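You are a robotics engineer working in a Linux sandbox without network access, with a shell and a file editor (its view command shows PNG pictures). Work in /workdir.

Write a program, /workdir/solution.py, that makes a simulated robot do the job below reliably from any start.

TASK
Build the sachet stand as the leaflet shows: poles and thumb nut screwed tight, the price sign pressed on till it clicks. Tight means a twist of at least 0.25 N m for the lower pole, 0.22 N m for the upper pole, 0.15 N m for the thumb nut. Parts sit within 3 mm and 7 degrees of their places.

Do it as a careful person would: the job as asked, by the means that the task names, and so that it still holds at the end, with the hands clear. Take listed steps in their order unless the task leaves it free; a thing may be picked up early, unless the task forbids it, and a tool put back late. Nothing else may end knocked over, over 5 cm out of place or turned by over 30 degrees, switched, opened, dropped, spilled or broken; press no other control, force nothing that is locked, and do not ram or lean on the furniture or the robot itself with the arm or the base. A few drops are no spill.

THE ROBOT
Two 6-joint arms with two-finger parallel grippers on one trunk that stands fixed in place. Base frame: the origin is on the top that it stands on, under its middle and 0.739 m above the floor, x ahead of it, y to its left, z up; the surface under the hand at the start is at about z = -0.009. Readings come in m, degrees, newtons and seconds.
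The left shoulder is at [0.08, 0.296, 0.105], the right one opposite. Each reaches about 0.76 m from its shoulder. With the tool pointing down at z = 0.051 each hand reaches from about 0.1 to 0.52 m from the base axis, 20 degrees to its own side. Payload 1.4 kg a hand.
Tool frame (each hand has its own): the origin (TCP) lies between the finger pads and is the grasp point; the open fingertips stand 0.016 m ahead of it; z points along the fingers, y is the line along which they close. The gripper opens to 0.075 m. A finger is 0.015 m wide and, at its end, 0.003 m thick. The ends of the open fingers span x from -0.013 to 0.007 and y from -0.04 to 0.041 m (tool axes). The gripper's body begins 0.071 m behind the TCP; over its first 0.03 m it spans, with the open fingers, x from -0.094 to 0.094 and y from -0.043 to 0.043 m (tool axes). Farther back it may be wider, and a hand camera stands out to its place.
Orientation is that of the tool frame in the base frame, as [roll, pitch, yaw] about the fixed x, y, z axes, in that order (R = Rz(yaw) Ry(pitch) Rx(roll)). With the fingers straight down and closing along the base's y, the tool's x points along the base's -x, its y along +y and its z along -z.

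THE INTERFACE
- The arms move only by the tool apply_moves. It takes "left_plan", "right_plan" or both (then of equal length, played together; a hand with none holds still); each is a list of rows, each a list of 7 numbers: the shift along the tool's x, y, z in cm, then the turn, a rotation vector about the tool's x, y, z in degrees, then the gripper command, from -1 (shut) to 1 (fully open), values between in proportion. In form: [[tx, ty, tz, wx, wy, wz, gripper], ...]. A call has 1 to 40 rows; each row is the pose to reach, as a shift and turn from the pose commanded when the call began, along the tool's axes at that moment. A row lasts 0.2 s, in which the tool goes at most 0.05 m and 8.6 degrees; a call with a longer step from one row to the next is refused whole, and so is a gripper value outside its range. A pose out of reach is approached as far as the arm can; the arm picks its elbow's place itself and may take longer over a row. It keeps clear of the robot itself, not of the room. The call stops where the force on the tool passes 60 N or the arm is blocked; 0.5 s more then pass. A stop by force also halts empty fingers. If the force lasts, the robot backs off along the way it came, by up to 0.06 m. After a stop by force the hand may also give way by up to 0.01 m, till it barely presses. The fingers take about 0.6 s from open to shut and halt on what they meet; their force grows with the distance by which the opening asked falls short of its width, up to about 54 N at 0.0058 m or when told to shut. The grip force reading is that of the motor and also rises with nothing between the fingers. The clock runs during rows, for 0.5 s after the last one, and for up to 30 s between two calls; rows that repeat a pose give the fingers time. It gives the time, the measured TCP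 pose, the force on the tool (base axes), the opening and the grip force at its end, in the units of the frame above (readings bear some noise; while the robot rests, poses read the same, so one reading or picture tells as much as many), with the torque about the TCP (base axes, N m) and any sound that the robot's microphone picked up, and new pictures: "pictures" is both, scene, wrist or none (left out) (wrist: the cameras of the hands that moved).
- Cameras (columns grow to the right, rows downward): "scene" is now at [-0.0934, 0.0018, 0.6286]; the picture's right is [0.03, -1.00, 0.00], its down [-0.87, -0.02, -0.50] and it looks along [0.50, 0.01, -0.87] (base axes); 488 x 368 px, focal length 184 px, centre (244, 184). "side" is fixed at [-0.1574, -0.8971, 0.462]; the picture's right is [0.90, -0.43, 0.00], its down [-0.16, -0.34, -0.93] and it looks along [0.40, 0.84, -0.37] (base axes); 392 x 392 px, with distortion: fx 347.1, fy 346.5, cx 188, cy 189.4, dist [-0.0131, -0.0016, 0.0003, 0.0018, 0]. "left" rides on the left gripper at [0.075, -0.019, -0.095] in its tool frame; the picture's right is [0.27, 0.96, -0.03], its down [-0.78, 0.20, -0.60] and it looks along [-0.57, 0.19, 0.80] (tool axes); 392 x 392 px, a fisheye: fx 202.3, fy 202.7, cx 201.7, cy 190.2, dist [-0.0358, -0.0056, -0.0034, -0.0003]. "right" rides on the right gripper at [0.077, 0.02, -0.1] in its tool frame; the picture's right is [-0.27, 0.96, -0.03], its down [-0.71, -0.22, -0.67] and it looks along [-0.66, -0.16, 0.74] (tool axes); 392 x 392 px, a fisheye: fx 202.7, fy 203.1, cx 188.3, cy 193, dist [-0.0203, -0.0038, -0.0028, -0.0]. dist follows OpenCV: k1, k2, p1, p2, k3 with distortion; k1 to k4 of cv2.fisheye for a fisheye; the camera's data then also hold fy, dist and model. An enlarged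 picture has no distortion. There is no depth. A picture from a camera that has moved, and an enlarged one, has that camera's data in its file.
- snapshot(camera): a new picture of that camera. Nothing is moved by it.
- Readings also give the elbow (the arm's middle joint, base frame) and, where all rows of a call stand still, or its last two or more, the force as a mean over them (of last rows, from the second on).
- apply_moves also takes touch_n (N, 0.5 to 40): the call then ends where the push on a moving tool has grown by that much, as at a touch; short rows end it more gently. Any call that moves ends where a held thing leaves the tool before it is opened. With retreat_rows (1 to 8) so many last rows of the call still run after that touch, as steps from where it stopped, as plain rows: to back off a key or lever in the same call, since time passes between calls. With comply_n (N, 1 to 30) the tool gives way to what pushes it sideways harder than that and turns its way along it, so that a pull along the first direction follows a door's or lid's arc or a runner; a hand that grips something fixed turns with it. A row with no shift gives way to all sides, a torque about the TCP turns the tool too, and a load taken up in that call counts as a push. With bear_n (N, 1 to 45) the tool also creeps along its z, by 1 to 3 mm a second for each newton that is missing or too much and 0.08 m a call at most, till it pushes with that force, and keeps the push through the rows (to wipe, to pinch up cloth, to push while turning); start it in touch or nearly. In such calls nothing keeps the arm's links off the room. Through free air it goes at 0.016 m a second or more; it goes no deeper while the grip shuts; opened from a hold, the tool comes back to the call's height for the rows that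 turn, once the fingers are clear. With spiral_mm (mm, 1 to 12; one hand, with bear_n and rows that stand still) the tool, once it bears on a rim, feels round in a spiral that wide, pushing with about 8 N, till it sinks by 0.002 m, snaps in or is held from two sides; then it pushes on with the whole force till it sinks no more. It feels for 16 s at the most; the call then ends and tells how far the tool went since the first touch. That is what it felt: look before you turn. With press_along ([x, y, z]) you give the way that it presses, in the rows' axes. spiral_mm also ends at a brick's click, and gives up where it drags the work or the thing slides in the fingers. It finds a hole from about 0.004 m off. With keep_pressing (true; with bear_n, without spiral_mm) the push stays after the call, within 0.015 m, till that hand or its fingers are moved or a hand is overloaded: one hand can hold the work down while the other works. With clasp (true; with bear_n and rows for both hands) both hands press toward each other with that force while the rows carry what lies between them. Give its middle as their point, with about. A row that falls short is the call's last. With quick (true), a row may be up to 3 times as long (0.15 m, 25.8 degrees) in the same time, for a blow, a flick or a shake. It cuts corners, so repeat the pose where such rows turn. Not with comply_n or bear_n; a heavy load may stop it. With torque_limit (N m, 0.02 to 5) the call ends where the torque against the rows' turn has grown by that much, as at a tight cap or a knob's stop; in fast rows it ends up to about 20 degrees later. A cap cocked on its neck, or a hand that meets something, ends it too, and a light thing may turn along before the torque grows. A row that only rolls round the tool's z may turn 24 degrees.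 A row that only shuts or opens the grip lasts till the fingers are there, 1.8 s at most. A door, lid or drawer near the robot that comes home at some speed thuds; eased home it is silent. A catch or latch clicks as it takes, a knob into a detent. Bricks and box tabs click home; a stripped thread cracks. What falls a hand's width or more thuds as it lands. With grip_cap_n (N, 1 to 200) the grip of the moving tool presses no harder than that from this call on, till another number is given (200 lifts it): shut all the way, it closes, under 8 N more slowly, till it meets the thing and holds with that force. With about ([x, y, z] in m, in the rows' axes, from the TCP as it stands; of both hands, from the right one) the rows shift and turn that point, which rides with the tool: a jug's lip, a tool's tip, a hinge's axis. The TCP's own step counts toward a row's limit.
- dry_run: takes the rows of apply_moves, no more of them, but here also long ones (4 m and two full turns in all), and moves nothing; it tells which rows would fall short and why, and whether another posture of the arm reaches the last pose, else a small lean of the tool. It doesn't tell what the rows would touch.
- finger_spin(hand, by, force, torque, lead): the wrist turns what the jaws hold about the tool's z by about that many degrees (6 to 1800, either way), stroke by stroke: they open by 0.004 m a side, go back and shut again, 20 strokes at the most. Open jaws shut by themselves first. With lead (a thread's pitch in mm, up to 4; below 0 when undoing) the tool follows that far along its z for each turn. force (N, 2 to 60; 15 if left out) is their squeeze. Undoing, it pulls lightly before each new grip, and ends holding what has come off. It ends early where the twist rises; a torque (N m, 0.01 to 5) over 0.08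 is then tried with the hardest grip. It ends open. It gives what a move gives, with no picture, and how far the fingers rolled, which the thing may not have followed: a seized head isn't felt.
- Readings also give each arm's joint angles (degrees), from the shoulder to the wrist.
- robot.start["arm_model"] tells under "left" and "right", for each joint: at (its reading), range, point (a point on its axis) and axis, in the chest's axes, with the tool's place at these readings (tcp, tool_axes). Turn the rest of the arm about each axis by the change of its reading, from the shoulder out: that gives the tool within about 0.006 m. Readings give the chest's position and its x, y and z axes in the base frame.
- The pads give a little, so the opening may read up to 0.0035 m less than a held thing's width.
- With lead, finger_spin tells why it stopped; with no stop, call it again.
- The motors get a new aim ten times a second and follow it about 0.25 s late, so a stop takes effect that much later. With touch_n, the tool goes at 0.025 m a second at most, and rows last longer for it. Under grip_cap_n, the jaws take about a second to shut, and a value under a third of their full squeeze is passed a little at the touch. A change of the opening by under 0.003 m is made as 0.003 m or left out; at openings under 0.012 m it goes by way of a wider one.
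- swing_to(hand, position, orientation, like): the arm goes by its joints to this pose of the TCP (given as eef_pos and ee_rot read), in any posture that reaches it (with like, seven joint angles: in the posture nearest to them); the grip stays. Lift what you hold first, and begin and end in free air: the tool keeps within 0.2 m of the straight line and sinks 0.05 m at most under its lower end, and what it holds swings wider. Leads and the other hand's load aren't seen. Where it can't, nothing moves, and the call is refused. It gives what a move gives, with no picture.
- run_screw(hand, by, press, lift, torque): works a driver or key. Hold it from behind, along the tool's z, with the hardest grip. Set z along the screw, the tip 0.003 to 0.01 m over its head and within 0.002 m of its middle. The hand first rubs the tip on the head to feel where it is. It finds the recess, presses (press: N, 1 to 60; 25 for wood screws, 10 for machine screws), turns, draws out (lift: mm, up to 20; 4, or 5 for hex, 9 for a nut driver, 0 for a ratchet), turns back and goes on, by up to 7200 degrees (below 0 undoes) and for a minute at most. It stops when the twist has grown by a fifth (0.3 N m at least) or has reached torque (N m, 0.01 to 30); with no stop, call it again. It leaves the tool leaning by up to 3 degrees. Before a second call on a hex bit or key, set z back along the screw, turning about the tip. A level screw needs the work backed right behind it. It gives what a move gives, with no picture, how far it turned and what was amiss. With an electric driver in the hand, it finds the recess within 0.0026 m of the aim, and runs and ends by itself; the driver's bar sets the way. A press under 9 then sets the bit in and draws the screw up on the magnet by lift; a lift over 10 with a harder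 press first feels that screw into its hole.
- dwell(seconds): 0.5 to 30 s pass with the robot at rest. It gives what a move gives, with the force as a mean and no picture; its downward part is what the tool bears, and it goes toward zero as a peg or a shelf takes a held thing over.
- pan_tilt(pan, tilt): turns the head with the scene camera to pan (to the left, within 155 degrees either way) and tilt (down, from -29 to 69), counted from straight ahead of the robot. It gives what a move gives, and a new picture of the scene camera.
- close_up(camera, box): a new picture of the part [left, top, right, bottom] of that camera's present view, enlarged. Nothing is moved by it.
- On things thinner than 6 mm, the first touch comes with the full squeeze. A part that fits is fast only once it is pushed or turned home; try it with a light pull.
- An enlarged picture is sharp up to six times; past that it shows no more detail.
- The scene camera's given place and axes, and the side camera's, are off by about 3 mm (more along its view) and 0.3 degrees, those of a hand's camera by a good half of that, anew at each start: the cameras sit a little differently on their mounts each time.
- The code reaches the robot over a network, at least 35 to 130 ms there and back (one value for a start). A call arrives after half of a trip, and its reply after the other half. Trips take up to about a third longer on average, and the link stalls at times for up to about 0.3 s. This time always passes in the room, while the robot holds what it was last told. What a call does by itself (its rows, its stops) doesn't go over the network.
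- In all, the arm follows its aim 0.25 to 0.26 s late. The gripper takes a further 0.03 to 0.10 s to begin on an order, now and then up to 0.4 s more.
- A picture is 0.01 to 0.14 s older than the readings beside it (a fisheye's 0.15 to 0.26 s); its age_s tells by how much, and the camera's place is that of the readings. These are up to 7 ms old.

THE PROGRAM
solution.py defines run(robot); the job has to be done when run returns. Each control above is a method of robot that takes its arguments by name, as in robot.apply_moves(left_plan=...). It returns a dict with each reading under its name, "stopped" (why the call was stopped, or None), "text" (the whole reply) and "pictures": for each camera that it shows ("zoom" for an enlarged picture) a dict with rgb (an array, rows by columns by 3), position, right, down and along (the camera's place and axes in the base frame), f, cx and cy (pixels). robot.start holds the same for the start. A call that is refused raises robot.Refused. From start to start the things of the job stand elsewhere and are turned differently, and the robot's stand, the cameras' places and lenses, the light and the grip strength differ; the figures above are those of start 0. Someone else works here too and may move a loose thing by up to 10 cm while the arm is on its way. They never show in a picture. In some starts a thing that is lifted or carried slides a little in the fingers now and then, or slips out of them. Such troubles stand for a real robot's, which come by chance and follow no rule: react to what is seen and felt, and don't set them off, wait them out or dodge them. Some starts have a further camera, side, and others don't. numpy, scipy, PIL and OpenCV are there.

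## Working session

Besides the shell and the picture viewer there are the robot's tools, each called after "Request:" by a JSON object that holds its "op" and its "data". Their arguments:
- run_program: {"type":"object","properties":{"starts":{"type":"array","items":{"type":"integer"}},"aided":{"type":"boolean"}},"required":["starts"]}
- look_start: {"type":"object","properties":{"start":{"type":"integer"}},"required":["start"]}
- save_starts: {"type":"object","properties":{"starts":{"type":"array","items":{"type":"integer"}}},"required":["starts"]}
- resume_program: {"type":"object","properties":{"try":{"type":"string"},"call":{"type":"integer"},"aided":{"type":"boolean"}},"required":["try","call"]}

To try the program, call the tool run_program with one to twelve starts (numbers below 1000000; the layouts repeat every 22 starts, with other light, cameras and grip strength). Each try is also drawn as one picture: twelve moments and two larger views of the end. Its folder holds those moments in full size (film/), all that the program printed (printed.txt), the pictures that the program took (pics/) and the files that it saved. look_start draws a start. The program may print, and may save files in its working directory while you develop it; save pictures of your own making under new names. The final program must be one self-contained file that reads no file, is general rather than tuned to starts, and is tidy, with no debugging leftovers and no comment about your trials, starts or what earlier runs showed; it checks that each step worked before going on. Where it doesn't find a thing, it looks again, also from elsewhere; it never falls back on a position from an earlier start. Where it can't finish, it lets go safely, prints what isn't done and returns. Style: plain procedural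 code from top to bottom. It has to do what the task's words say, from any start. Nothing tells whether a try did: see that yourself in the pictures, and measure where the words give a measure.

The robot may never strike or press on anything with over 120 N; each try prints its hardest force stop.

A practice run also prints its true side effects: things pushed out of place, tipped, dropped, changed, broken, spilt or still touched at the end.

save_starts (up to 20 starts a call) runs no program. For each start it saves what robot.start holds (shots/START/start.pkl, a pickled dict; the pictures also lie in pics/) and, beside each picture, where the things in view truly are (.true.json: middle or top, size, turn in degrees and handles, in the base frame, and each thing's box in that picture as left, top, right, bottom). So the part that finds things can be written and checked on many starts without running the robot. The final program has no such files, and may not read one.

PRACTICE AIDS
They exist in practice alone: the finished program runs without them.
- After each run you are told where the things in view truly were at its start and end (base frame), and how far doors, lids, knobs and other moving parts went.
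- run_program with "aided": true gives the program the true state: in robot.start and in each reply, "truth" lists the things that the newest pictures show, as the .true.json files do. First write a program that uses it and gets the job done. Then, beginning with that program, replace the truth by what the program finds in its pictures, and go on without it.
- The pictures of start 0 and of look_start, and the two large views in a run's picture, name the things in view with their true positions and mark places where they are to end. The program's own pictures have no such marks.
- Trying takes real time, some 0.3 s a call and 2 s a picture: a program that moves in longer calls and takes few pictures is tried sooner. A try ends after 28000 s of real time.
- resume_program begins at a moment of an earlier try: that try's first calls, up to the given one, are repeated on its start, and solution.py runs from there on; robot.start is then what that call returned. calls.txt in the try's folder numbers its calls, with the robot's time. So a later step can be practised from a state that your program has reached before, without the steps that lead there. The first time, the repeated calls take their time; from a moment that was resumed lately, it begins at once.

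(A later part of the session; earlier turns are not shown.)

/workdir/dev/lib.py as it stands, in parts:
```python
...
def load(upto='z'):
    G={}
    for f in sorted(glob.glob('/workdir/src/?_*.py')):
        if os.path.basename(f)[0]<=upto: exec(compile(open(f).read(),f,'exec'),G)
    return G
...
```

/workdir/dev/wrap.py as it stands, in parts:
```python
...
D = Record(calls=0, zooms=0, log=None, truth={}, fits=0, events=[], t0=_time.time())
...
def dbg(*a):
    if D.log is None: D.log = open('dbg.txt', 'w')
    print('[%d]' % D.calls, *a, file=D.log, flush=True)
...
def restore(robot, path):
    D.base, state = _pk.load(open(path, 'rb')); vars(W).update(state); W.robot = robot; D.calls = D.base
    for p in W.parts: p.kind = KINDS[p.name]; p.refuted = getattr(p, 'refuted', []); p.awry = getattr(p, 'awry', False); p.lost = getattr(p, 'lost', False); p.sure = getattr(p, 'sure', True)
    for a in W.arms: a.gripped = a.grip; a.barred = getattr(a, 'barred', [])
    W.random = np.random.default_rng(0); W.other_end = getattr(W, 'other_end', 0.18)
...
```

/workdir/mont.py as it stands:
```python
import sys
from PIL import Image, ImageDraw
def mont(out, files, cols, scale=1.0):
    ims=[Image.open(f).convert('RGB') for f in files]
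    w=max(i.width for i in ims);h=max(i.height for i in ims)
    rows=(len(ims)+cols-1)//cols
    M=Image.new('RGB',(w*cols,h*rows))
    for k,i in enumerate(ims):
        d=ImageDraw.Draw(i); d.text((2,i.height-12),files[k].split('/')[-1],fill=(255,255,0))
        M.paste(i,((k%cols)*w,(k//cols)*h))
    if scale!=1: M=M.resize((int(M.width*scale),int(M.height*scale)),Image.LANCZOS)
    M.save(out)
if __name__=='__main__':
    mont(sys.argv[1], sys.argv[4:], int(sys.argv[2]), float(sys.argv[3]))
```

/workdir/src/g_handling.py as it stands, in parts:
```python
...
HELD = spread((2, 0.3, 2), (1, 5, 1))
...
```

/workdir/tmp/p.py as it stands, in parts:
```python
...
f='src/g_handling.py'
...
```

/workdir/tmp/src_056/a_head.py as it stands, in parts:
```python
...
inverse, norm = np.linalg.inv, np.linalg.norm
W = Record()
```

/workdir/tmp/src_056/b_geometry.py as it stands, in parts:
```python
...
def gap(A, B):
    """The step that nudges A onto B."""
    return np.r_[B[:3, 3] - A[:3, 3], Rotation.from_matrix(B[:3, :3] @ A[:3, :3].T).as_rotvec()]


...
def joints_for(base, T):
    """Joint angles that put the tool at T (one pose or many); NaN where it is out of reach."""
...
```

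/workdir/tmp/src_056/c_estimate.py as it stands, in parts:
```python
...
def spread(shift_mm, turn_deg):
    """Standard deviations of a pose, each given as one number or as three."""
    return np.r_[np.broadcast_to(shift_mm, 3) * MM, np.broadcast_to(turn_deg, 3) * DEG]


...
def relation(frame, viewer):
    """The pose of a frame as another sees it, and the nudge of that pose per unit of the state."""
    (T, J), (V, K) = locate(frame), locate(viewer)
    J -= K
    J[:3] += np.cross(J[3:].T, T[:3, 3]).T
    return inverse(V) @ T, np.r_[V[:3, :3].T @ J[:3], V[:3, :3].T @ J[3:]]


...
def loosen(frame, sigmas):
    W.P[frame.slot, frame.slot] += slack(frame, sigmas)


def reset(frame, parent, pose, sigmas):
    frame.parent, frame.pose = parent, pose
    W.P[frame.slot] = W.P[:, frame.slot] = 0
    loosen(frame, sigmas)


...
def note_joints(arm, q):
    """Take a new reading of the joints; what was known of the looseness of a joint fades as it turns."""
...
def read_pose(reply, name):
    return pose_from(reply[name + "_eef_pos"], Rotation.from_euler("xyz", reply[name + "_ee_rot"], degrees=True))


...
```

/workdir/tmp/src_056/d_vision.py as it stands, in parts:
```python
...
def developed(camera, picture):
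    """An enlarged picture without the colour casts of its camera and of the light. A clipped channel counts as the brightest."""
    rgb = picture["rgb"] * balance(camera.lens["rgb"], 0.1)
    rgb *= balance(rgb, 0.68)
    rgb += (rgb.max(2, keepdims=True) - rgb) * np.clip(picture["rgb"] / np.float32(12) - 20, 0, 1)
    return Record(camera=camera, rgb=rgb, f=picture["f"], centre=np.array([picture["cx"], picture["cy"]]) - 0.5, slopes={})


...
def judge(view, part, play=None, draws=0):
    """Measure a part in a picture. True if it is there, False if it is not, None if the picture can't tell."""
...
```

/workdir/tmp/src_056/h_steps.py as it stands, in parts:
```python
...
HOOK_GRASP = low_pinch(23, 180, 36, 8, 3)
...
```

View /workdir/tmp/m.png

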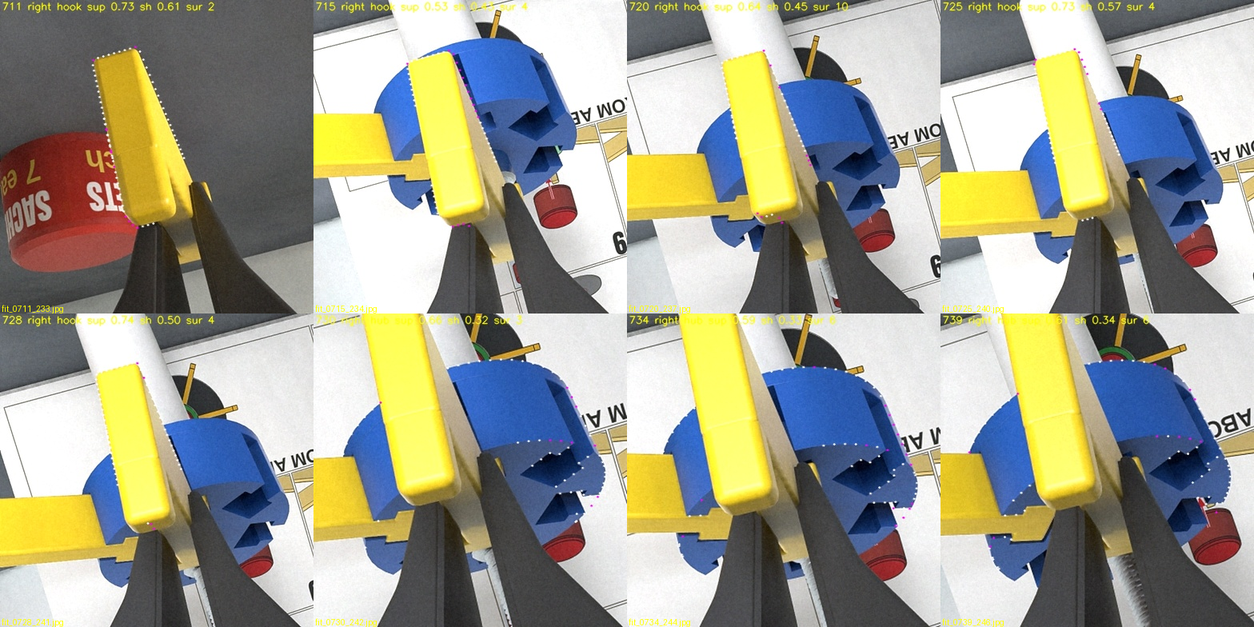

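```bash
cd /workdir && cat src/d_vision.py; cat dev/e4.py
```

```text
# ---------------------------------------------------------------- seeing

NEEDED = {"steel": 0.3, "white": 0.3, "blue": 0.38, "red": 0.36}


def balance(rgb, least):
    """Gains that make the typical pixel grey, of those whose weakest channel has at least this share of the strongest."""
    grey = rgb[::4, ::4].reshape(-1, 3).astype(np.float32)
    grey = grey[(grey.min(1) > least * grey.max(1)) & (grey.mean(1) > 42) & (grey.max(1) < 240)]
    return np.median(grey.mean(1, keepdims=True) / grey, axis=0) if len(grey) > 100 else np.ones(3, np.float32)


def developed(camera, picture):
    """An enlarged picture without the colour casts of its camera and of the light. A clipped channel counts as the brightest."""
    rgb = picture["rgb"] * balance(camera.lens["rgb"], 0.1)
    rgb *= balance(rgb, 0.68)
    rgb += (rgb.max(2, keepdims=True) - rgb) * np.clip(picture["rgb"] / np.float32(12) - 20, 0, 1)
    return Record(camera=camera, rgb=rgb, f=picture["f"], centre=np.array([picture["cx"], picture["cy"]]) - 0.5, slopes={})


def pixels_of(view, points):
    return view.centre + view.f * points[:, :2] / np.maximum(points[:, 2:], 0.01)


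def rays_of(view, pixels):
    return np.c_[(pixels - view.centre) / view.f, np.ones(len(pixels))]


def lens_pixels(camera, points):
    """Where points, given in a camera's axes, lie in its whole picture."""
    lens, flat = camera.lens, np.maximum(np.hypot(points[:, 0], points[:, 1]), 1e-9)
    angle = np.minimum(np.arctan2(flat, points[:, 2]), 1.45)
    if lens.get("model") == "fisheye":
        out = angle * (1 + sum(k * angle ** (2 * n + 2) for n, k in enumerate(lens["dist"])))
    else:
        out = np.tan(angle)
    return [lens["cx"], lens["cy"]] + lens["f"] * points[:, :2] * (out / flat)[:, None]


def hue_of(colour):
    return HUES.get(colour, colour)


def tint(rgb, colour):
    """How strongly each pixel has the colour, from 0 to about 1, whatever its brightness. Brass is white where it glints."""
    hue, saturation, value = cv2.split(cv2.cvtColor(rgb, cv2.COLOR_RGB2HSV))
    middle, width = HUES[colour]
    level = saturation * value / (value + 25) * np.clip((width - np.abs(wrapped(hue - middle))) / 8, 0, 1)
    return np.maximum(level, np.clip((value - 215) / 45, 0, 0.7)) if colour == "brass" else level


def slopes(view, colour, shrink):
    """Downhill gradient of a colour's tint, or else of the brightness without its soft shades, in the picture made smaller."""
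    key = colour if colour in HUES else "grey", shrink
    if key not in view.slopes:
        rgb = cv2.resize(view.rgb, None, fx=1 / shrink, fy=1 / shrink, interpolation=cv2.INTER_AREA)
        rgb = cv2.GaussianBlur(rgb, (0, 0), 0.9)
        level = tint(rgb, colour) if colour in HUES else np.log(rgb.mean(2) + 25)
        slope = np.dstack([cv2.Sobel(level, -1, 1, 0), cv2.Sobel(level, -1, 0, 1)]) / -8
        if colour not in HUES:
            soft = cv2.GaussianBlur(slope, (0, 0), 3)
            slope -= np.clip(soft, np.minimum(slope, 0), np.maximum(slope, 0))
        view.slopes[key] = slope
    return view.slopes[key]


def response(view, edges, pixels, shrink):
    """Slope across each edge at its pixels (edges x tries x 2), and how much that looks like the edge (0 to 1)."""
    at = ((pixels + 0.5) / shrink - 0.5).astype(np.float32)
    slope = cv2.remap(slopes(view, edges.colour, shrink), at, None, cv2.INTER_LINEAR)
    if edges.mark.any():
        slope[edges.mark] = cv2.remap(slopes(view, "grey", shrink), at[edges.mark], None, cv2.INTER_LINEAR)
    across = slope[..., 0] * edges.normal[:, :1] + slope[..., 1] * edges.normal[:, 1:]
    falling, rising = {"white": (1, 0.5), "steel": (1, 1)}.get(edges.colour, (1, 0))
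    weight = np.where(edges.mark[:, None], 1, np.where(across > 0, falling, rising)).astype(np.float32)
    floor = np.where(edges.mark | (edges.colour not in HUES), 0.005, 0.03).astype(np.float32)[:, None]
    return np.abs(across) * weight, weight * (across ** 2 / (slope[..., 0] ** 2 + slope[..., 1] ** 2 + floor ** 2)) ** 1.5


def scaled(T):
    return T @ np.diag([size(), size(), size(), 1])


def entry_depth(planes, rays):
    """Depth at which each ray from the origin enters a convex body; infinite where it misses."""
    slope = rays @ planes[:, :3].T
    depth = -planes[:, 3] / np.where(slope == 0, 1e-12, slope)
    enters, leaves = np.where(slope < 0, depth, 0).max(1), np.where(slope >= 0, depth, np.inf).min(1)
    return np.where(enters < leaves, enters, np.inf)


def blockers(camera, spared):
    """The arms and the known parts, as (pose, bodies, colour)."""
    bodies = [(scaled(where(part)), part.kind.bodies, part.kind.colour) for part in W.parts if part.found and part is not spared]
    for arm in W.arms:
        links = link_poses(arm.base.pose, true_joints(arm, arm.q))
        bodies.append((links[5], hand_solids(round(arm.opening / MM), 1.5 if camera is arm.camera else 3), None))
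        bodies += [(links[k], [body], None) for k, body in ARM_SOLIDS if k < 2 or camera is not arm.camera]
    return bodies


def screens(camera, part, seen_at):
    """What could hide the part from the camera: (planes in the camera's axes, whether it has the part's colour)."""
    eye = inverse(where(camera))
    middle = carry(seen_at, part.kind.middle[None])[0]
    half = 1.5 * part.kind.radius * norm(middle) / middle[2] ** 2
    found = []
    for T, solids, colour in blockers(camera, part):
        for body in solids:
            corners = carry(eye @ T, body.corners)
            off = corners[:, :2] / np.maximum(corners[:, 2:], 0.001) - middle[:2] / middle[2]
            if (off.min(0) < half).all() and (off.max(0) > -half).all():
                found.append((body.planes @ inverse(eye @ T), hue_of(colour) == hue_of(part.kind.colour)))
    return found


def outline(view, shape, T, hiding, count):
    """About so many points on the visible edges of a shape that has the pose T in the camera's axes."""
    X, lines, owners = scaled(T), [], []
    for k, body in enumerate(shape.solids):
        corners = carry(X, body.corners)
        hull = cv2.convexHull(pixels_of(view, corners).astype(np.float32), returnPoints=False)[:, 0]
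        lines.append(corners[np.r_[hull, hull[0]]])
        owners += [k] * len(hull)
    if T[:3, 2] @ carry(X, np.array([[0, 0, shape.height]]))[0] < -0.25 * norm(T[:3, 3]):
        lines += [carry(X, mark) for mark in shape.marks]
        owners += [-1] * sum(len(mark) - 1 for mark in shape.marks)
    starts, ends = np.vstack([line[:-1] for line in lines]), np.vstack([line[1:] for line in lines])
    along = pixels_of(view, ends) - pixels_of(view, starts)
    length = norm(along, axis=1) + 1e-9
    marks = np.interp((np.arange(count) + 0.5) / count * length.sum(), np.r_[0, length.cumsum()], np.arange(len(length) + 1))
    k = marks.astype(int)
    points = starts[k] + (marks - k)[:, None] * (ends[k] - starts[k])
    normal, owner = along[k] @ [[0, -1], [1, 0]] / length[k, None], np.array(owners)[k]
    pixels = pixels_of(view, points)
    beside = rays_of(view, pixels + normal * (0.3 * MM * view.f / points[:, 2:]))
    own = np.ones(count, bool)
    for k, body in enumerate(shape.solids):
        depth = entry_depth(body.planes @ inverse(X), beside)
        alike = (owner >= 0) & (shape.colour in HUES)
        own &= (owner == k) | np.where(alike, np.isinf(depth), depth > points[:, 2] - 1.5 * MM)
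    shown = own & ((pixels > 3) & (pixels < np.array(view.rgb.shape[1::-1]) - 4)).all(1)
    for planes, alike in hiding:
        depth = entry_depth(planes, beside)
        shown &= np.isinf(depth) if alike else depth > points[:, 2] - 1.5 * MM
    return Record(points=points[shown], pixels=pixels[shown], normal=normal[shown].astype(np.float32),
                  mark=owner[shown] < 0, colour=shape.colour, share=shown.sum() / max(own.sum(), 1), whole=own.sum())


def best_shift(view, edges, covariance):
    """The shift in the picture, within three standard deviations, that lays the edges best on it, and its score."""
    reach = 3 * np.sqrt(np.diag(covariance))
    shrink = int(np.clip(reach.max() / 20, 1, max(1, np.ptp(edges.pixels, axis=0).max() / 25)))
    steps = [np.arange(-n, n + 1) * 1.5 * shrink for n in np.minimum(reach / (1.5 * shrink), 60).astype(int)]
    shifts = np.stack(np.meshgrid(*steps), -1).reshape(-1, 2)
    distance = ((shifts @ inverse(covariance)) * shifts).sum(1)
    shifts, distance = shifts[distance <= 9], distance[distance <= 9]
    score = response(view, edges, edges.pixels[:, None] + shifts, shrink)[1].mean(0) * (1 - 0.015 * distance)
    return shifts[score.argmax()], score.max()


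def edge_rates(view, edges, origin):
    """Pixels by which each edge moves outward per nudge of its part, per change of size and per bloom of the outline."""
    points, normal = edges.points, edges.normal
    push = np.c_[normal, -(normal * points[:, :2]).sum(1) / points[:, 2]] * view.f / points[:, 2:]
    return np.c_[push, np.cross(points - origin, push), (push * (points - origin)).sum(1) / size(), ~edges.mark]


def fit_edges(view, shape, T, covariance, hiding, window):
    """Pull a shape from the pose T onto the picture's edges, held by the covariance of its pose and size."""
    sizes, axes = np.linalg.eigh(block_diag(covariance, 0.7 ** 2))
    root, step, offsets = axes * np.sqrt(np.maximum(sizes, 0)), np.zeros(8), np.arange(-9, 10)
    for width in (window, max(window / 2, 2.5), 2.5, 1.5):
        pose, shrink, taken = nudged(T, step), max(1, round(width / 3)), np.r_[step[:6], 0, 0]
        edges = outline(view, shape, pose, hiding, 200)
        if len(edges.points) < 12:
            return None
        rates = edge_rates(view, edges, pose[:3, 3])
        tries = (rates @ (step - taken))[:, None] + offsets * shrink
        slope, like = response(view, edges, edges.pixels[:, None] + edges.normal[:, None] * tries[..., None], shrink)
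        before, here, after = slope[:, :-2], slope[:, 1:-1], slope[:, 2:]
        like = like[:, 1:-1] * ((here >= before) & (here > after)) * np.sqrt(here / (slope.max(1, keepdims=True) + 1e-6))
        peaks = tries[:, 1:-1] + shrink * np.clip((after - before) / np.maximum(4 * here - 2 * before - 2 * after, 1e-6), -1, 1)
        for narrow in (1, 0.8, 0.65, 0.5):
            weights = like * np.exp(-0.5 * ((peaks - (rates @ (step - taken))[:, None]) / (width * narrow)) ** 2)
            misfit, weight = peaks[np.arange(len(peaks)), weights.argmax(1)], weights.max(1)
            noise = np.hypot(0.4, 0.1 * MM * view.f / edges.points[:, 2].mean()) * np.sqrt(edges.whole / 16)
            A = rates @ root * np.sqrt(weight)[:, None] / noise
            step = root @ np.linalg.solve(A.T @ A + np.eye(8), A.T @ ((misfit + rates @ taken) * np.sqrt(weight) / noise))
    rows = np.c_[rates[:, [7]], rates[:, :7], misfit + rates[:, :6] @ (taken - step)[:6]] * np.sqrt(weight)[:, None] / noise
    rows = np.linalg.qr(np.r_[rows, np.eye(9)[:1] / 0.7], mode="r")[1:8, 1:]
    return Record(pose=nudged(T, step), rates=rows[:, :7], misfit=rows[:, 7], support=weight.mean(), share=edges.share,
                  edges=edges, weight=weight, found=edges.pixels + edges.normal * misfit[:, None])


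def with_size(H):
    return np.r_[H, np.eye(1, len(W.x))]


def match(view, part, play, draws=0):
    """Fit a part that may have moved by its play, from its estimated pose and so many others near that."""
    T, H = relation(part, view.camera)
    H = with_size(H)
    covariance = 2 * H @ W.P @ H.T + H[:, part.slot] @ slack(part, play) @ H[:, part.slot].T
    covariance += np.diag(np.r_[spread(0.3, 0.3), 0] ** 2)
    middle = carry(scaled(T), part.kind.middle[None])
    if middle[0, 2] < 0.03:
        return None
    hiding = screens(view.camera, part, T)
    cross = Record(points=np.repeat(middle, 2, 0), normal=np.eye(2), mark=np.ones(2, bool))
    rates = edge_rates(view, cross, T[:3, 3])[:, :7]
    scatter = rates @ covariance @ rates.T + np.eye(2)
    gain = covariance @ rates.T @ inverse(scatter)
    steps = np.random.default_rng(0).multivariate_normal(np.zeros(7), covariance, draws + 1, check_valid="ignore")
    steps[0], starts = 0, []
    for step in steps - steps @ rates.T @ gain.T:
        edges = outline(view, part.kind, nudged(T, step), hiding, 90)
        if len(edges.points) >= 8:
            moved, score = best_shift(view, edges, scatter)
            starts.append((score * edges.share ** 0.3, nudged(T, step + gain @ moved)))
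    starts.sort(key=lambda start: -start[0])
    window = np.clip(np.sqrt(scatter.trace()) / 2, 3, 9)
    fits = [fit_edges(view, part.kind, pose, covariance, hiding, window) for _, pose in starts[:3]]
    fits.append(fit_edges(view, part.kind, T, covariance, hiding, 2.5))
    return max(filter(None, fits), key=lambda fit: fit.support * fit.share ** 0.3, default=None)


def measurement(camera, part, fit):
    """A fit as rows for the Kalman filter."""
    T, H = relation(part, camera)
    blur = fit.rates[:, :6] * spread(0.1 + 0.3 * norm(T[:3, 3]), 0.25)
    if part.kind.colour not in HUES:
        blur = np.c_[2 * blur, fit.rates[:, :3] @ carry(T, part.kind.middle[None])[0] * 0.02]
    whiten = inverse(np.linalg.cholesky(np.eye(7) + blur @ blur.T))
    return whiten @ fit.rates @ with_size(H), whiten @ (fit.misfit + fit.rates[:, :6] @ gap(T, fit.pose))


def judge(view, part, play=None, draws=0):
    """Measure a part in a picture. True if it is there, False if it is not, None if the picture can't tell."""
    play = part.play if play is None else play
    fit = match(view, part, play, draws)
    if fit is None or fit.share < 0.25:
        return None
    mirrors_cover = part.name == "nut" and part.parent is named("foot")
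    if fit.support < (0.28 if mirrors_cover else NEEDED.get(part.kind.colour, 0.45)):
        return False
    H, misfit = measurement(view.camera, part, fit)
    if surprise(H, misfit) > 22:
        before = W.P.copy()
        loosen(part, play)
        if surprise(H, misfit) > 45:
            W.P = before
            return False
    absorb(H, misfit)
    return True


def close_up(camera, points, margin):
    """An enlarged picture round points given in the camera's axes, or None if they are out of its view."""
    if np.median(points[:, 2] / norm(points, axis=1)) < 0.5:
        return None
    pixels, whole = lens_pixels(camera, points), np.array(camera.lens["rgb"].shape[1::-1])
    border = margin * camera.lens["f"] / norm(points.mean(0))
    middle, half = (pixels.min(0) + pixels.max(0)) / 2, np.maximum(np.ptp(pixels, axis=0) / 2 + border, whole / 12)
    if (middle < 0).any() or (middle > whole).any():
        return None
    box = np.r_[np.maximum(middle - half, 0), np.minimum(middle + half, whole)].astype(int).tolist()
    return developed(camera, W.robot.close_up(camera=camera.name, box=box)["pictures"]["zoom"])


def in_sight(camera, part):
    """The share of a part's edges that nothing known hides from the camera."""
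    T = relation(part, camera)[0]
    middle = carry(scaled(T), part.kind.middle[None])[0]
    if middle[2] < 0.5 * norm(middle):
        return 0
    blank = Record(f=200, centre=np.array([350, 350]), rgb=np.empty((700, 700, 0)))
    return outline(blank, part.kind, T, screens(camera, part, T), 60).share


def look(camera, part, play=None, draws=0):
    """Take a picture of a part and measure it; the answer is that of judge."""
    if in_sight(camera, part) < 0.25:
        return None
    margin = 3 * MM + 2.5 * max(doubt(part, camera)[:2].max(), (part.play if play is None else play)[:3].max())
    view = close_up(camera, carry(scaled(relation(part, camera)[0]), part.kind.corners), margin)
    return view and judge(view, part, play, draws)
_attempt, _scan, _survey, _search = attempt, scan, survey, search
def attempt(step, what):
    robot, W.robot = W.robot, None; _pk.dump((D.calls, dict(vars(W))), open('ck_%04d.pkl' % D.calls, 'wb')); W.robot = robot
    ok = _attempt(step, what)
    if not ok: print('x', what, D.calls, end='; ')
    return ok
def scan(view, spots, *a):
    robot, W.robot = W.robot, None; W.view = Record(**dict(vars(view), rgb=view.rgb.clip(0, 255).astype(np.uint8), slopes={})); _pk.dump((D.calls, dict(vars(W))), open('scan_%04d.pkl' % D.calls, 'wb')); W.robot = robot; del W.view
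    return _scan(view, spots, *a)
def survey():
    _survey(); compare(truth()); dbg('size', size(), 'table', W.table.pose[2, 3])
def search(part, *a):
    c = D.calls; tell(part.name); ok = _search(part, *a); D.searches = getattr(D, 'searches', 0) + 1
    if D.searches < 8: print('s', part.name, c, int(ok), end='; ')
    assert D.searches < 25
    return ok
def experiment(robot):
    _run(robot)
```

```bash
cd /workdir; cmp solution.py tmp/solution_056_final.py && echo final-in-place; cat > dev/hookstat.py <<'EOF'
import sys,glob,re,numpy as np
for pre in sys.argv[1:]:
    for d in sorted(glob.glob('runs/%s_start*'%pre)):
        try: L=open(d+'/dbg.txt').read().splitlines()
        except OSError: continue
        out=[];n=0;last=None
        for l in L:
            if 'HOOK down' in l: n+=1
            if 'HOOK deeper' in l: last=[float(v) for v in re.findall(r'-?\d*\.\d*(?:e-?\d+)?',l.split('deeper')[1])]
            if 'STEP' in l and n:
                out.append('%d%s:%s'%(n,'' if 'True' in l else 'X','%.0f'%(last[2]) if last else '-')); n=0; last=None
        if out: print(d[5:].replace('_start',' '),' '.join(out))
EOF
python3 dev/hookstat.py 041 042 044 057; cat dev/wrap.py | grep -n "judge" -A14 | head -50
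```

```text
final-in-place
041 100 1:-17 1:-17 1:-18 1:-19 1:-18 1:-17
041 101 1:-18 2:-19 1:-18 1:-19 1:-19 2:-17
041 102 1:-19 4:-20 1:-19 1:-18 2:-20 1:-20
041 103 1:-20 1:-20 1:-18 1:-20 1:-20 1:-19
041 104 4:-19 1:-19 1:-19 2:-18 1:-19 1:-18
041 105 1:-19 1:-16 1:-18 1:-17 2:-17 1:-18
041 106 1:-17 1:-17 1:-17 1:-16 1:-17 1:-16
041 125 1:-18 2:-18 1:-18 1:-18 1:-18 1:-18
041 84 1:-17 1:-17 2:-16 1:-17 1:-17 2:-17
041 85 2:-17 1:-19 1:-18 1:-18 2:-18 1:-17
041 86 1:-19 1:-18 1:-18 1:-19 1:-20 1:-19
041 87 1:-17 1:-18 1:-16 1:-18 1:-18 1:-17
044 107 2:-18 1:-18 1:-19 1:-19 1:-18 1:-19
044 108 1:-19 1:-19 1:-19 1:-19 1:-20 1:-20
044 109 1:-18 1:-19 1:-19 1:-18 1:-18 1:-19
044 155 1:-19 1:-18 1:-17 1:-17 1:-18 1:-17
044 156 1:-19 4:-19 1:-19 3:-20 1:-19 1:-19
044 177 1:-18 1:-18 1:-17 1:-17 1:-18 2:-17
044 178 2:-20 1:-17 1:-19 1:-19 1:-20 1:-17
044 180 1:-16 1:-17 1:-16 1:-17 6X:-8 6X:1 6X:- 2:-18 1:-17
044 195 2:-18 1:-19 3:-17 1:-18
044 431234 1:-18 1:-17 1:-16 1:-18 1:-18 1:-17
044 5003 1:-16 1:-16 1:-15 1:-16 1:-17 1:-16
044 70012 1:-20 1:-20 1:-19 1:-19 1:-19 1:-19
057 229 4:-15 6X:- 6X:-15 6X:- 1:-15 1:-17 1:-18 2:-18 1:-15
```

```bash
cd /workdir && ./dv 044_start180 0 2000 'HOOK|STEP' 100 | awk '/STEP 4 True/{f=1} f' | head -62; cat dev/wrap.py | head -120
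```

```text
[732] STEP 4 True
[760] HOOK down [-1.51 -.05 -1.04 -6.14 -7.59 -.52]
[764] HOOK wiggled [-2. .16 -1.96 -6.29 -7.15 -1.02]
[765] HOOK level [-1.72 .68 -5.9 -0. .3 .04]
[766] HOOK deeper [-3.68 1.85 -7.35 .02 1.1 -.43]
[767] HOOK deeper [-3.19 1.4 -8.07 -.19 1.12 -.3]
[768] HOOK deeper [-2.49 -.35 -8.38 -.33 1.23 -.07]
[769] HOOK deeper [-2.57 .73 -8.38 -.14 1.38 -.19]
[775] HOOK down [-5.44 .99 1.06 -5.94 -6.48 -.59]
[779] HOOK wiggled [-5.16 1.88 3.08 -7.51 -9.01 -.58]
[784] HOOK down [-.41 .42 1.2 -6.1 -7.37 -.3]
[788] HOOK wiggled [-3.92 -1.81 1.6 -6.94 -6.92 -.76]
[793] HOOK down [-.33 .37 1.37 -6.45 -7.26 -.4]
[797] HOOK wiggled [-2.69 -.71 1.72 -6.59 -7.06 -.26]
[802] HOOK down [-.39 .44 1.85 -6.19 -7.48 -.18]
[806] HOOK wiggled [-2.94 -2.53 2.1 -6.88 -7.77 1.52]
[811] HOOK down [.2 -.87 1.46 -6.4 -7.34 -.33]
[815] HOOK wiggled [-1.78 -1.2 1.89 -6.72 -7.54 1.09]
[820] STEP 5 False
[833] HOOK down [.15 -.74 .74 -6.17 -7.4 -.36]
[837] HOOK wiggled [-2.64 .64 -1.18 -6.24 -8.05 .45]
[838] HOOK level [-2.71 .52 -3.75 .13 .49 -.16]
[839] HOOK deeper [-2.74 -.59 -5.64 -.31 .71 -.31]
[840] HOOK deeper [-2.68 -.63 -7.06 -.58 1.02 -.21]
[841] HOOK deeper [-2.33 .12 -8.81 -.34 .82 -.24]
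[842] HOOK deeper [-2.48 -.3 -9.77 -.61 1.12 -.14]
[843] HOOK deeper [-3.31 1.62 -10.27 -.13 1.21 -.47]
[844] HOOK deeper [-3.58 1.04 -10.76 .02 1.22 -.36]
[850] HOOK down [-1.82 .17 -.12 -6.13 -7.1 -.55]
[853] HOOK wiggled [-4.19 .36 -1.08 -6.39 -7.93 1.99]
[854] HOOK level [-3.85 -.89 1.26 -.75 1.26 -.35]
[855] HOOK deeper [-4.19 -.27 .79 -.52 1.17 -.38]
[856] HOOK deeper [-4.36 -.27 .7 -.51 1.27 -.4]
[857] HOOK deeper [-3.74 -.52 1.28 -.51 1.46 -.26]
[862] HOOK down [-.72 .57 .55 -6.3 -7.8 -.3]
[865] HOOK wiggled [-2.08 -1.37 1.04 -7.14 -7.76 -4.88]
[869] HOOK down [-.9 .17 1.76 -6.53 -7.54 -.34]
[872] HOOK wiggled [-1.64 -1.5 1.11 -6.81 -7.5 .3]
[876] HOOK down [-.61 -1.68 .55 -6.45 -7.41 -.32]
[879] HOOK wiggled [-.23 -1.73 .88 -6.97 -8.77 .22]
[883] HOOK down [.95 -1.32 .15 -6.35 -7.74 -.34]
[886] HOOK wiggled [-2.63 -1.96 .85 -6.88 -7.64 -2.02]
[890] STEP 5 False
[900] HOOK down [-1.12 .69 -0. -6.16 -7.48 -.55]
[903] HOOK wiggled [-2.2 -1.98 .28 -6.78 -7.94 -.32]
[907] HOOK down [-.75 .41 1.18 -6.17 -7.61 -.36]
[910] HOOK wiggled [-1.09 -2.8 .15 -6.53 -7.93 .59]
[915] HOOK down [.94 -1.17 -1.36 -6.12 -8.04 -.48]
[918] HOOK wiggled [-.92 -1.4 -.13 -7.05 -7.95 -1.21]
[922] HOOK down [-.61 .55 .78 -6.07 -7.34 -.37]
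[925] HOOK wiggled [-1.95 -2.89 -.36 -6.37 -7.22 .73]
[929] HOOK down [-.17 -.31 .3 -6.24 -7.57 -.42]
[932] HOOK wiggled [-1.78 -2.5 -.56 -6.72 -7.67 -3.09]
[936] HOOK down [-.44 -.71 -.86 -6.21 -7.51 -.17]
[939] HOOK wiggled [-2.19 -1.47 -.16 -7.17 -8.41 -4.8]
[944] STEP 5 False
[958] HOOK down [.31 -1.19 -.58 -6.1 -7.67 -.25]
[961] HOOK wiggled [-2.57 -2.31 -.65 -6.48 -7.11 -2.45]
[967] HOOK down [-.92 -.42 -1.53 -5.8 -7.54 -.29]
[971] HOOK wiggled [-2.43 .69 -2.5 -6.59 -9.41 2.53]
[972] HOOK level [-3.85 .21 -.36 -.05 1.34 -.34]
[973] HOOK deeper [-3.16 .11 -.91 -.21 1.26 -.44]

# ======== development wrapper ========
import pickle as _pk, time as _time, traceback as _tb, os as _os
np.set_printoptions(precision=2, suppress=True, linewidth=170)
D = Record(calls=0, zooms=0, log=None, truth={}, fits=0, events=[], t0=_time.time())
NAMES={'stand foot':'foot','collar':'collar','slotted hub':'hub','hook arm':'hook','hub cover':'cover','lower pole':'lower pole','upper pole':'upper pole','thumb nut':'nut','price sign':'sign'}
def dbg(*a):
    if D.log is None: D.log = open('dbg.txt', 'w')
    print('[%d]' % D.calls, *a, file=D.log, flush=True)
_STD = ('t:', 'left_', 'right_', 'chest', 'head', 'left joints', 'right joints')
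class Spy:
    def __init__(self, robot):
        self._r, self.start, self.Refused = robot, robot.start, robot.Refused
    def __getattr__(self, name):
        def call(**kw):
            try: r = getattr(self._r, name)(**kw)
            except self.Refused as e:
                dbg('REFUSED', name, e); raise
            D.calls += 1; D.zooms += name == 'close_up'
            if name not in ('close_up', 'snapshot', 'dry_run'):
                h = kw.get('hand') or ('left' if 'left_plan' in kw else 'right')
                extra = [l for l in r['text'].split('\n') if not l.startswith(_STD)]
                dbg('  ', name, {k: (len(v) if 'plan' in k else np.round(v, 2).tolist() if not isinstance(v, str) else v) for k, v in kw.items()}, 't', r['t'], r[h + '_eef_pos'], 'F', r[h + '_contact_force'], 'M', r[h + '_ft_torque'], 'w', r[h + '_grip_width'], r[h + '_grip_force'], *extra)
                D.events.append(('move', D.calls, {k: v for k, v in r.items() if k not in ('pictures', 'text', 'truth')}, {a.name: a.aim for a in W.arms}, name, kw))
            if name == 'dry_run' and 'every' not in r['text']: dbg('DRY', r['text'][:300].replace('\n', ' '))
            if r.get('truth'): D.last = r['truth']
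            return r
        return call
_match = match
def match(view, part, play, draws=0):
    fit = _match(view, part, play, draws)
    if fit is None:
        dbg('fit', view.camera.name, part.name, None); return fit
    H, m = measurement(view.camera, part, fit)
    g = gap(relation(part, view.camera)[0], fit.pose)
    txt = '%s %s sup %.2f sh %.2f sur %.0f' % (view.camera.name, part.name, fit.support, fit.share, surprise(H, m))
    dbg('fit', txt, 'mm', np.round(g[:3] / MM, 1), 'deg', np.round(g[3:] / DEG, 1))
    D.events.append(('fit', D.calls, view.camera.name, [p is part for p in W.parts].index(True) if any(p is part for p in W.parts) else -1, fit.pose, fit.rates, fit.misfit, fit.support, fit.share, size(), D.zooms - 1, part.name))
    if view.rgb.shape[1] < 500:
        im = np.clip(view.rgb * 1.3, 0, 255).astype(np.uint8)[..., ::-1].copy()
        for u, w in zip(fit.edges.pixels, fit.weight):
            cv2.circle(im, tuple(np.round(u * 16).astype(int).tolist()), 12, (255, 255, 255) if w > 0.3 else (255, 0, 255), -1, cv2.LINE_AA, 4)
        cv2.putText(im, '%d %s' % (D.calls, txt), (2, 12), 0, 0.42, (0, 255, 255), 1, cv2.LINE_AA)
        D.fits += 1; cv2.imwrite('fit_%04d_%03d.jpg' % (D.calls, D.fits % 1000), im)
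    return fit
def checkpoint(name):
    robot, W.robot = W.robot, None
    _pk.dump((D.calls, dict(vars(W))), open('ck_%s.pkl' % name, 'wb')); W.robot = robot
    dbg('CHECKPOINT', name); print(name[:5], D.calls, end='; ')
def restore(robot, path):
    D.base, state = _pk.load(open(path, 'rb')); vars(W).update(state); W.robot = robot; D.calls = D.base
    for p in W.parts: p.kind = KINDS[p.name]; p.refuted = getattr(p, 'refuted', []); p.awry = getattr(p, 'awry', False); p.lost = getattr(p, 'lost', False); p.sure = getattr(p, 'sure', True)
    for a in W.arms: a.gripped = a.grip; a.barred = getattr(a, 'barred', [])
    W.random = np.random.default_rng(0); W.other_end = getattr(W, 'other_end', 0.18)
def truth(name=None, camera='scene'):
    T = W.robot.snapshot(camera=camera).get('truth', [])
    return [t for t in T if name is None or NAMES.get(t['name']) in name]
def tell(*names):
    for t in truth(names): dbg('TRUTH', t['name'], t['centre'], 'yaw', t['yaw'], 'tilt', t['tilt'], t['foot_top_z'])
def tpose(t, sc):
    k = KINDS[NAMES[t['name']]]; R = turn('z', t['yaw'])
    if t['tilt'] > 45: return shift(*t['centre'][:2], 0.0125 * sc) @ R @ turn('y', 90) @ shift(0, 0, -k.middle[2] * sc)
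    return shift(*t['centre'][:2], 0) @ R @ shift(-k.middle[0] * sc, 0, 0)
def compare(T):
    for p in W.parts:
        c = carry(scaled(where(p)), p.kind.middle[None])[0]
        t = min([t for t in T if NAMES.get(t['name']) == p.name], key=lambda t: norm(c - t['centre']), default=None)
        if t and p.found: dbg('CMP', p.name, np.round((c - t['centre']) / MM, 1), 'yaw %.0f/%.0f' % (heading(where(p)[:, 0]), t['yaw']), 'tilt', t['tilt'])
_run = globals().get('run')
def run(robot):
    try: experiment(Spy(robot))
    except Exception: print(_tb.format_exc()[-200:]); dbg(_tb.format_exc())
    _pk.dump(D.events, open('events.pkl', 'wb')); print('calls', D.calls, 'real s', round(_time.time() - D.t0))
def rel(part, base):
    A, B = where(part), where(base)
    return np.round(np.r_[(A[:3, 3] - B[:3, 3]) / MM, (A[:2, 2] - B[:2, 2]) / DEG, wrapped(heading(A[:, 0]) - heading(B[:, 0]))], 1)
```

```bash
cd /workdir && d=runs/044_start180; ./dv 044_start180 735 780 'fit (left|right) hook' 120; f=$(./dv 044_start180 735 780 'fit (left|right) hook' 120 | sed 's/^\[\([0-9]*\)\].*/\1/' | tail -8 | while read c; do ls $d/fit_0${c}_* 2>/dev/null | head -1; done); echo $f; python3 mont.py tmp/m.png 4 0.8 $f; ls $d/pics | wc -l; ls runs/057_start229/pics | sed -n '1,6p;500,504p'
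```

```text
[737] fit right hook sup .74 sh 1.00 sur 4 mm [-1.7 -.6 .4] deg [0. -.2 -.2]
[739] fit right hook sup .70 sh 1.00 sur 1 mm [.2 -.1 -.2] deg [.1 -.1 -0.]
[745] fit right hook sup .76 sh .64 sur 1 mm [.1 1.2 .7] deg [-.9 0. .1]
[748] fit right hook sup .64 sh .34 sur 15 mm [-1.3 -4.7 4.8] deg [2.9 -.6 -.6]
[754] fit right hook sup .66 sh .38 sur 4 mm [.2 1.5 1.6] deg [-1.8 .4 -.2]
[759] fit right hook sup .77 sh .40 sur 2 mm [-.1 1.3 1.1] deg [-1.4 -0. -.4]
[762] fit right hook sup .71 sh .47 sur 1 mm [-.1 1.4 .5] deg [-1.5 0. -.1]
[770] fit right hook sup .68 sh .52 sur 1 mm [-.8 -5.7 2.7] deg [4.4 -.5 -.1]
[772] fit right hook sup .68 sh .41 sur 1 mm [-.2 .7 .2] deg [-.8 -.1 -.1]
[777] fit right hook sup .70 sh .44 sur 1 mm [.1 .9 .9] deg [-1.2 .2 -.1]
runs/044_start180/fit_0745_297.jpg runs/044_start180/fit_0748_298.jpg runs/044_start180/fit_0754_303.jpg runs/044_start180/fit_0759_307.jpg runs/044_start180/fit_0762_308.jpg runs/044_start180/fit_0770_311.jpg runs/044_start180/fit_0772_312.jpg runs/044_start180/fit_0777_315.jpg
0
000_left.json
000_left.png
000_right.json
000_right.png
000_scene.json
000_scene.png
1324_zoom.png
1325_zoom.json
1325_zoom.png
1326_zoom.json
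1326_zoom.pngls: cannot access 'runs/044_start180/pics': No such file or directory
```

View /workdir/tmp/m.png

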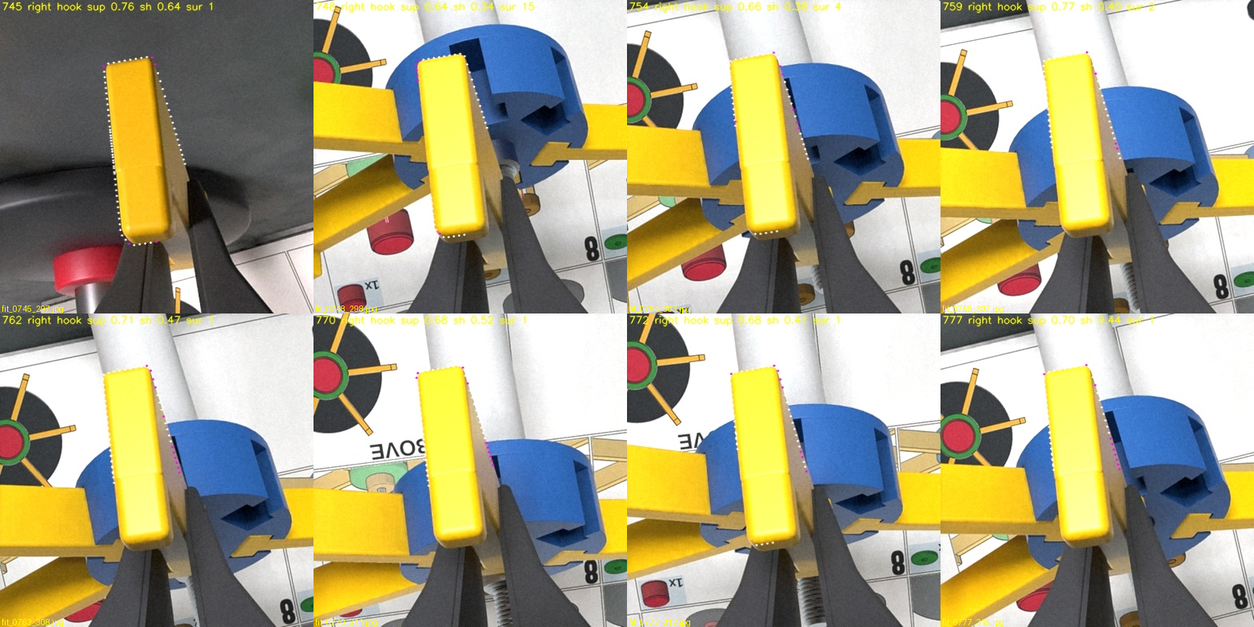

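```bash
cd /workdir && ls runs/057_start229/pics | grep -E '^(71[01]|71[4-6])_'; cat runs/057_start229/pics/711_zoom.json 2>/dev/null | head -c 500; echo; for d in runs/0[3-5]*; do n=$(ls $d/pics 2>/dev/null | wc -l); [ $n -gt 300 ] && [ -f $d/events.pkl ] && echo -n "$d:$n "; done; echo; sed -n 15,150p src/c_estimate.py
```

```text
710_zoom.json
710_zoom.png
714_zoom.json
714_zoom.png

runs/052_start107:482 runs/052_start195:480 runs/052_start217:416 runs/052_start239:412 runs/052_start41:412 runs/052_start63:414 runs/053_start195:320 runs/057_start229:1424 
    first = len(W.x)
    W.x, W.P = np.r_[W.x, np.zeros(len(sigmas))], block_diag(W.P, np.diag(np.square(sigmas)))
    return slice(first, len(W.x))


def add_frame(parent, pose, sigmas, **more):
    """A frame with an uncertain pose in its parent, which is another frame, an arm's tool or None (the base)."""
    W.frames.append(Record(parent=parent, pose=pose, slot=add_unknowns(sigmas), **more))
    return W.frames[-1]


def is_arm(frame):
    return hasattr(frame, "camera")


def other_arm(arm):
    return W.arms[arm is W.arms[0]]


def named(name):
    return next(part for part in W.parts if part.name == name)


def size():
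    """How large the kit is against its drawings."""
    return 1 + W.x[0]


def joint_errors(arm, q):
    """Matrix that turns the state into the joints' errors: offset, sag under load, backlash and a loose rest."""
    links = link_poses(arm.nominal, q)
    hand = links[5][:3, 3] + links[5][:3, :3] @ [-0.044, 0, -0.11]
    axes, pivots = joint_axes(links)
    E = np.zeros((6, len(W.x)))
    E[:, arm.offset] = E[:, arm.loose] = np.eye(6)
    E[:, arm.sag] = np.diag(np.cross(hand - pivots, axes)[:, 2])
    E[:, arm.backlash] = np.diag(arm.sense)
    return E


def true_joints(arm, q):
    return q + joint_errors(arm, q) @ W.x


def read_joints(arm, q):
    """What the motors read when the joints truly stand at q."""
    return q - joint_errors(arm, q) @ W.x


def locate(frame):
    """A frame's pose in the base frame, and its twist about the base's origin per unit of the state."""
    if frame is None:
        return np.eye(4), np.zeros((6, len(W.x)))
    if is_arm(frame):
        E = joint_errors(frame, frame.q)
        base, J = locate(frame.base)
        links = link_poses(base, frame.q + E @ W.x)
        axes, pivots = joint_axes(links)
        return links[5], J + np.c_[np.cross(pivots, axes), axes].T @ E * DEG
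    above, J = locate(frame.parent)
    T, R = above @ frame.pose, above[:3, :3]
    J[:, frame.slot] += np.block([[R, np.cross(T[:3, 3], R.T).T], [np.zeros((3, 3)), R]])
    return T, J


def where(frame):
    return locate(frame)[0]


def relation(frame, viewer):
    """The pose of a frame as another sees it, and the nudge of that pose per unit of the state."""
    (T, J), (V, K) = locate(frame), locate(viewer)
    J -= K
    J[:3] += np.cross(J[3:].T, T[:3, 3]).T
    return inverse(V) @ T, np.r_[V[:3, :3].T @ J[:3], V[:3, :3].T @ J[3:]]


def doubt(frame, viewer):
    H = relation(frame, viewer)[1]
    return np.sqrt(np.abs(np.diag(H @ W.P @ H.T)))


def surprise(H, misfit):
    """Squared Mahalanobis length of a measurement whose rows have unit noise."""
    return misfit @ np.linalg.solve(H @ W.P @ H.T + np.eye(len(H)), misfit)


def absorb(H, misfit):
    """Kalman update with a measurement whose rows have unit noise."""
    gain = np.linalg.solve(H @ W.P @ H.T + np.eye(len(H)), H @ W.P).T
    keep = np.eye(len(W.x)) - gain @ H
    W.x, W.P = W.x + gain @ misfit, keep @ W.P @ keep.T + gain @ gain.T
    for frame in W.frames:
        frame.pose, W.x[frame.slot] = nudged(frame.pose, W.x[frame.slot]), 0


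def slack(frame, sigmas):
    """Covariance of a move by these sigmas; what a hand holds turns about the fingertips."""
    root = np.diag(sigmas)
    if is_arm(frame.parent):
        root[:3, 3:] = np.cross(root[3:, 3:], frame.pose[:3, 3]).T
    return root @ root.T


def loosen(frame, sigmas):
    W.P[frame.slot, frame.slot] += slack(frame, sigmas)


def reset(frame, parent, pose, sigmas):
    frame.parent, frame.pose = parent, pose
    W.P[frame.slot] = W.P[:, frame.slot] = 0
    loosen(frame, sigmas)


def attach(frame, parent, sigmas):
    """From now on the frame rides on this parent; it may have moved by the sigmas in the change."""
    frame.pose, H = relation(frame, parent)
    F = np.eye(len(W.x))
    F[frame.slot] = H
    frame.parent, W.P = parent, F @ W.P @ F.T
    loosen(frame, sigmas)


def note_joints(arm, q):
    """Take a new reading of the joints; what was known of the looseness of a joint fades as it turns."""
    moved = q - arm.q
    arm.q, arm.sense = q, np.clip(arm.sense + moved / 0.3, -1, 1)
    keep = np.ones(len(W.x))
    keep[arm.loose] = np.exp(-np.sqrt(np.abs(moved) / 25))
    W.x, W.P = W.x * keep, W.P * np.outer(keep, keep)
    W.P[arm.loose, arm.loose] += np.diag((1 - keep[arm.loose] ** 2) * LOOSE ** 2)


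def read_pose(reply, name):
    return pose_from(reply[name + "_eef_pos"], Rotation.from_euler("xyz", reply[name + "_ee_rot"], degrees=True))
```

```bash
cd /workdir && cat src/?_*.py dev/wrap.py dev/e4.py > tmp/dbgsol.py && cat runs/057_start229/pics/710_zoom.json | tr -d ' \n' | head -c 400; echo; ls runs/057_start229 | grep ck_ | tr '\n' ' '; cat > tmp/g.py <<'EOF'
import sys, json, pickle, glob, os
sys.path.insert(0,'/workdir/tmp'); os.makedirs('/tmp/gl',exist_ok=True); os.chdir('/tmp/gl')
import dbgsol as S
from dbgsol import *
R='/workdir/runs/'+(sys.argv[1] if len(sys.argv)>1 else '057_start229')
EV=pickle.load(open(R+'/events.pkl','rb'))
cks=sorted(int(f[-8:-4]) for f in glob.glob(R+'/ck_[0-9]*.pkl'))
def pic(c):
    j=json.load(open(R+'/pics/%03d_zoom.json'%(c-1))); j['rgb']=cv2.imread(R+'/pics/%03d_zoom.png'%(c-1))[...,::-1].copy(); return j
def sequences():
    for a,b in zip(cks,cks[1:]):
        last=None; seq=[]
        for e in EV:
            if not a<e[1]<=b: continue
            if e[0]=='move': last=e[2]
            elif e[11]=='hook' and e[2]!='scene' and last and 0.004<last[e[2]+'_grip_width']<0.008:
                if not seq or seq[-1][0]!=e[1]: seq.append((e[1],e[2],e[3],last))
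            if e[0]=='move' and seq and last[seq[0][1]+'_grip_width']>0.009:
                if len(seq)>=5: yield a,seq
                seq=[]
def test(n=9):
    for a,seq in sequences():
        restore(None,R+'/ck_%04d.pkl'%a); out=[]
        arm=[x for x in W.arms if x.name==seq[0][1]][0]; part=W.parts[seq[0][2]]
        reset(part,arm,inverse(HOOK_GRASP),spread((1,0.8,0.8),0.9)); part.play=HELD; part.found=True
        for c,_,_,r in seq[:n]:
            note_joints(arm,joints_for(arm.nominal,read_pose(r,arm.name))); arm.opening=r[arm.name+'_grip_width']
            loosen(part,HELD/5); D.calls=c
            ok=S.judge(developed(arm.camera,pic(c)),part,None,4)
            T=relation(part,arm.camera)[0]
            if not out: T0=T
            g=gap(np.eye(4),inverse(T0)@T)/spread(1,1)
            out.append('%s%4.1f,%4.1f,%4.1f'%({True:' ',False:'F',None:'N'}[ok],g[0],g[2],g[4]))
        print(seq[0][0],'|'.join(out[1:]))
if __name__=='__main__': test()
EOF
time python3 tmp/g.py
```

```text
{"position":[0.1818,-0.004,0.2735],"right":[0.3372,0.8896,0.3081],"down":[0.3707,-0.4263,0.8251],"along":[0.8654,-0.1639,-0.4736],"f":994.3,"cx":213.7,"cy":252.7,"age_s":0.196}
ck_0065.pkl ck_0100.pkl ck_0391.pkl ck_0572.pkl ck_0613.pkl ck_0678.pkl ck_0791.pkl ck_0932.pkl ck_1038.pkl ck_1101.pkl ck_1170.pkl ck_1238.pkl ck_1297.pkl ck_1341.pkl ck_1389.pkl ck_1526.pkl ck_1577.pkl Traceback (most recent call last):
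  File "/workdir/tmp/g.py", line 35, in <module>
    if __name__=='__main__': test()
                             ~~~~^^
  File "/workdir/tmp/g.py", line 29, in test
    ok=S.judge(developed(arm.camera,pic(c)),part,None,4)
                                    ~~~^^^
  File "/workdir/tmp/g.py", line 9, in pic
    j=json.load(open(R+'/pics/%03d_zoom.json'%(c-1))); j['rgb']=cv2.imread(R+'/pics/%03d_zoom.png'%(c-1))[...,::-1].copy(); return j
                ~~~~^^^^^^^^^^^^^^^^^^^^^^^^^^^^^^^^
FileNotFoundError: [Errno 2] No such file or directory: '/workdir/runs/057_start229/pics/629_zoom.json'

real	0m0.612s
user	0m0.688s
sys	0m0.059s
```

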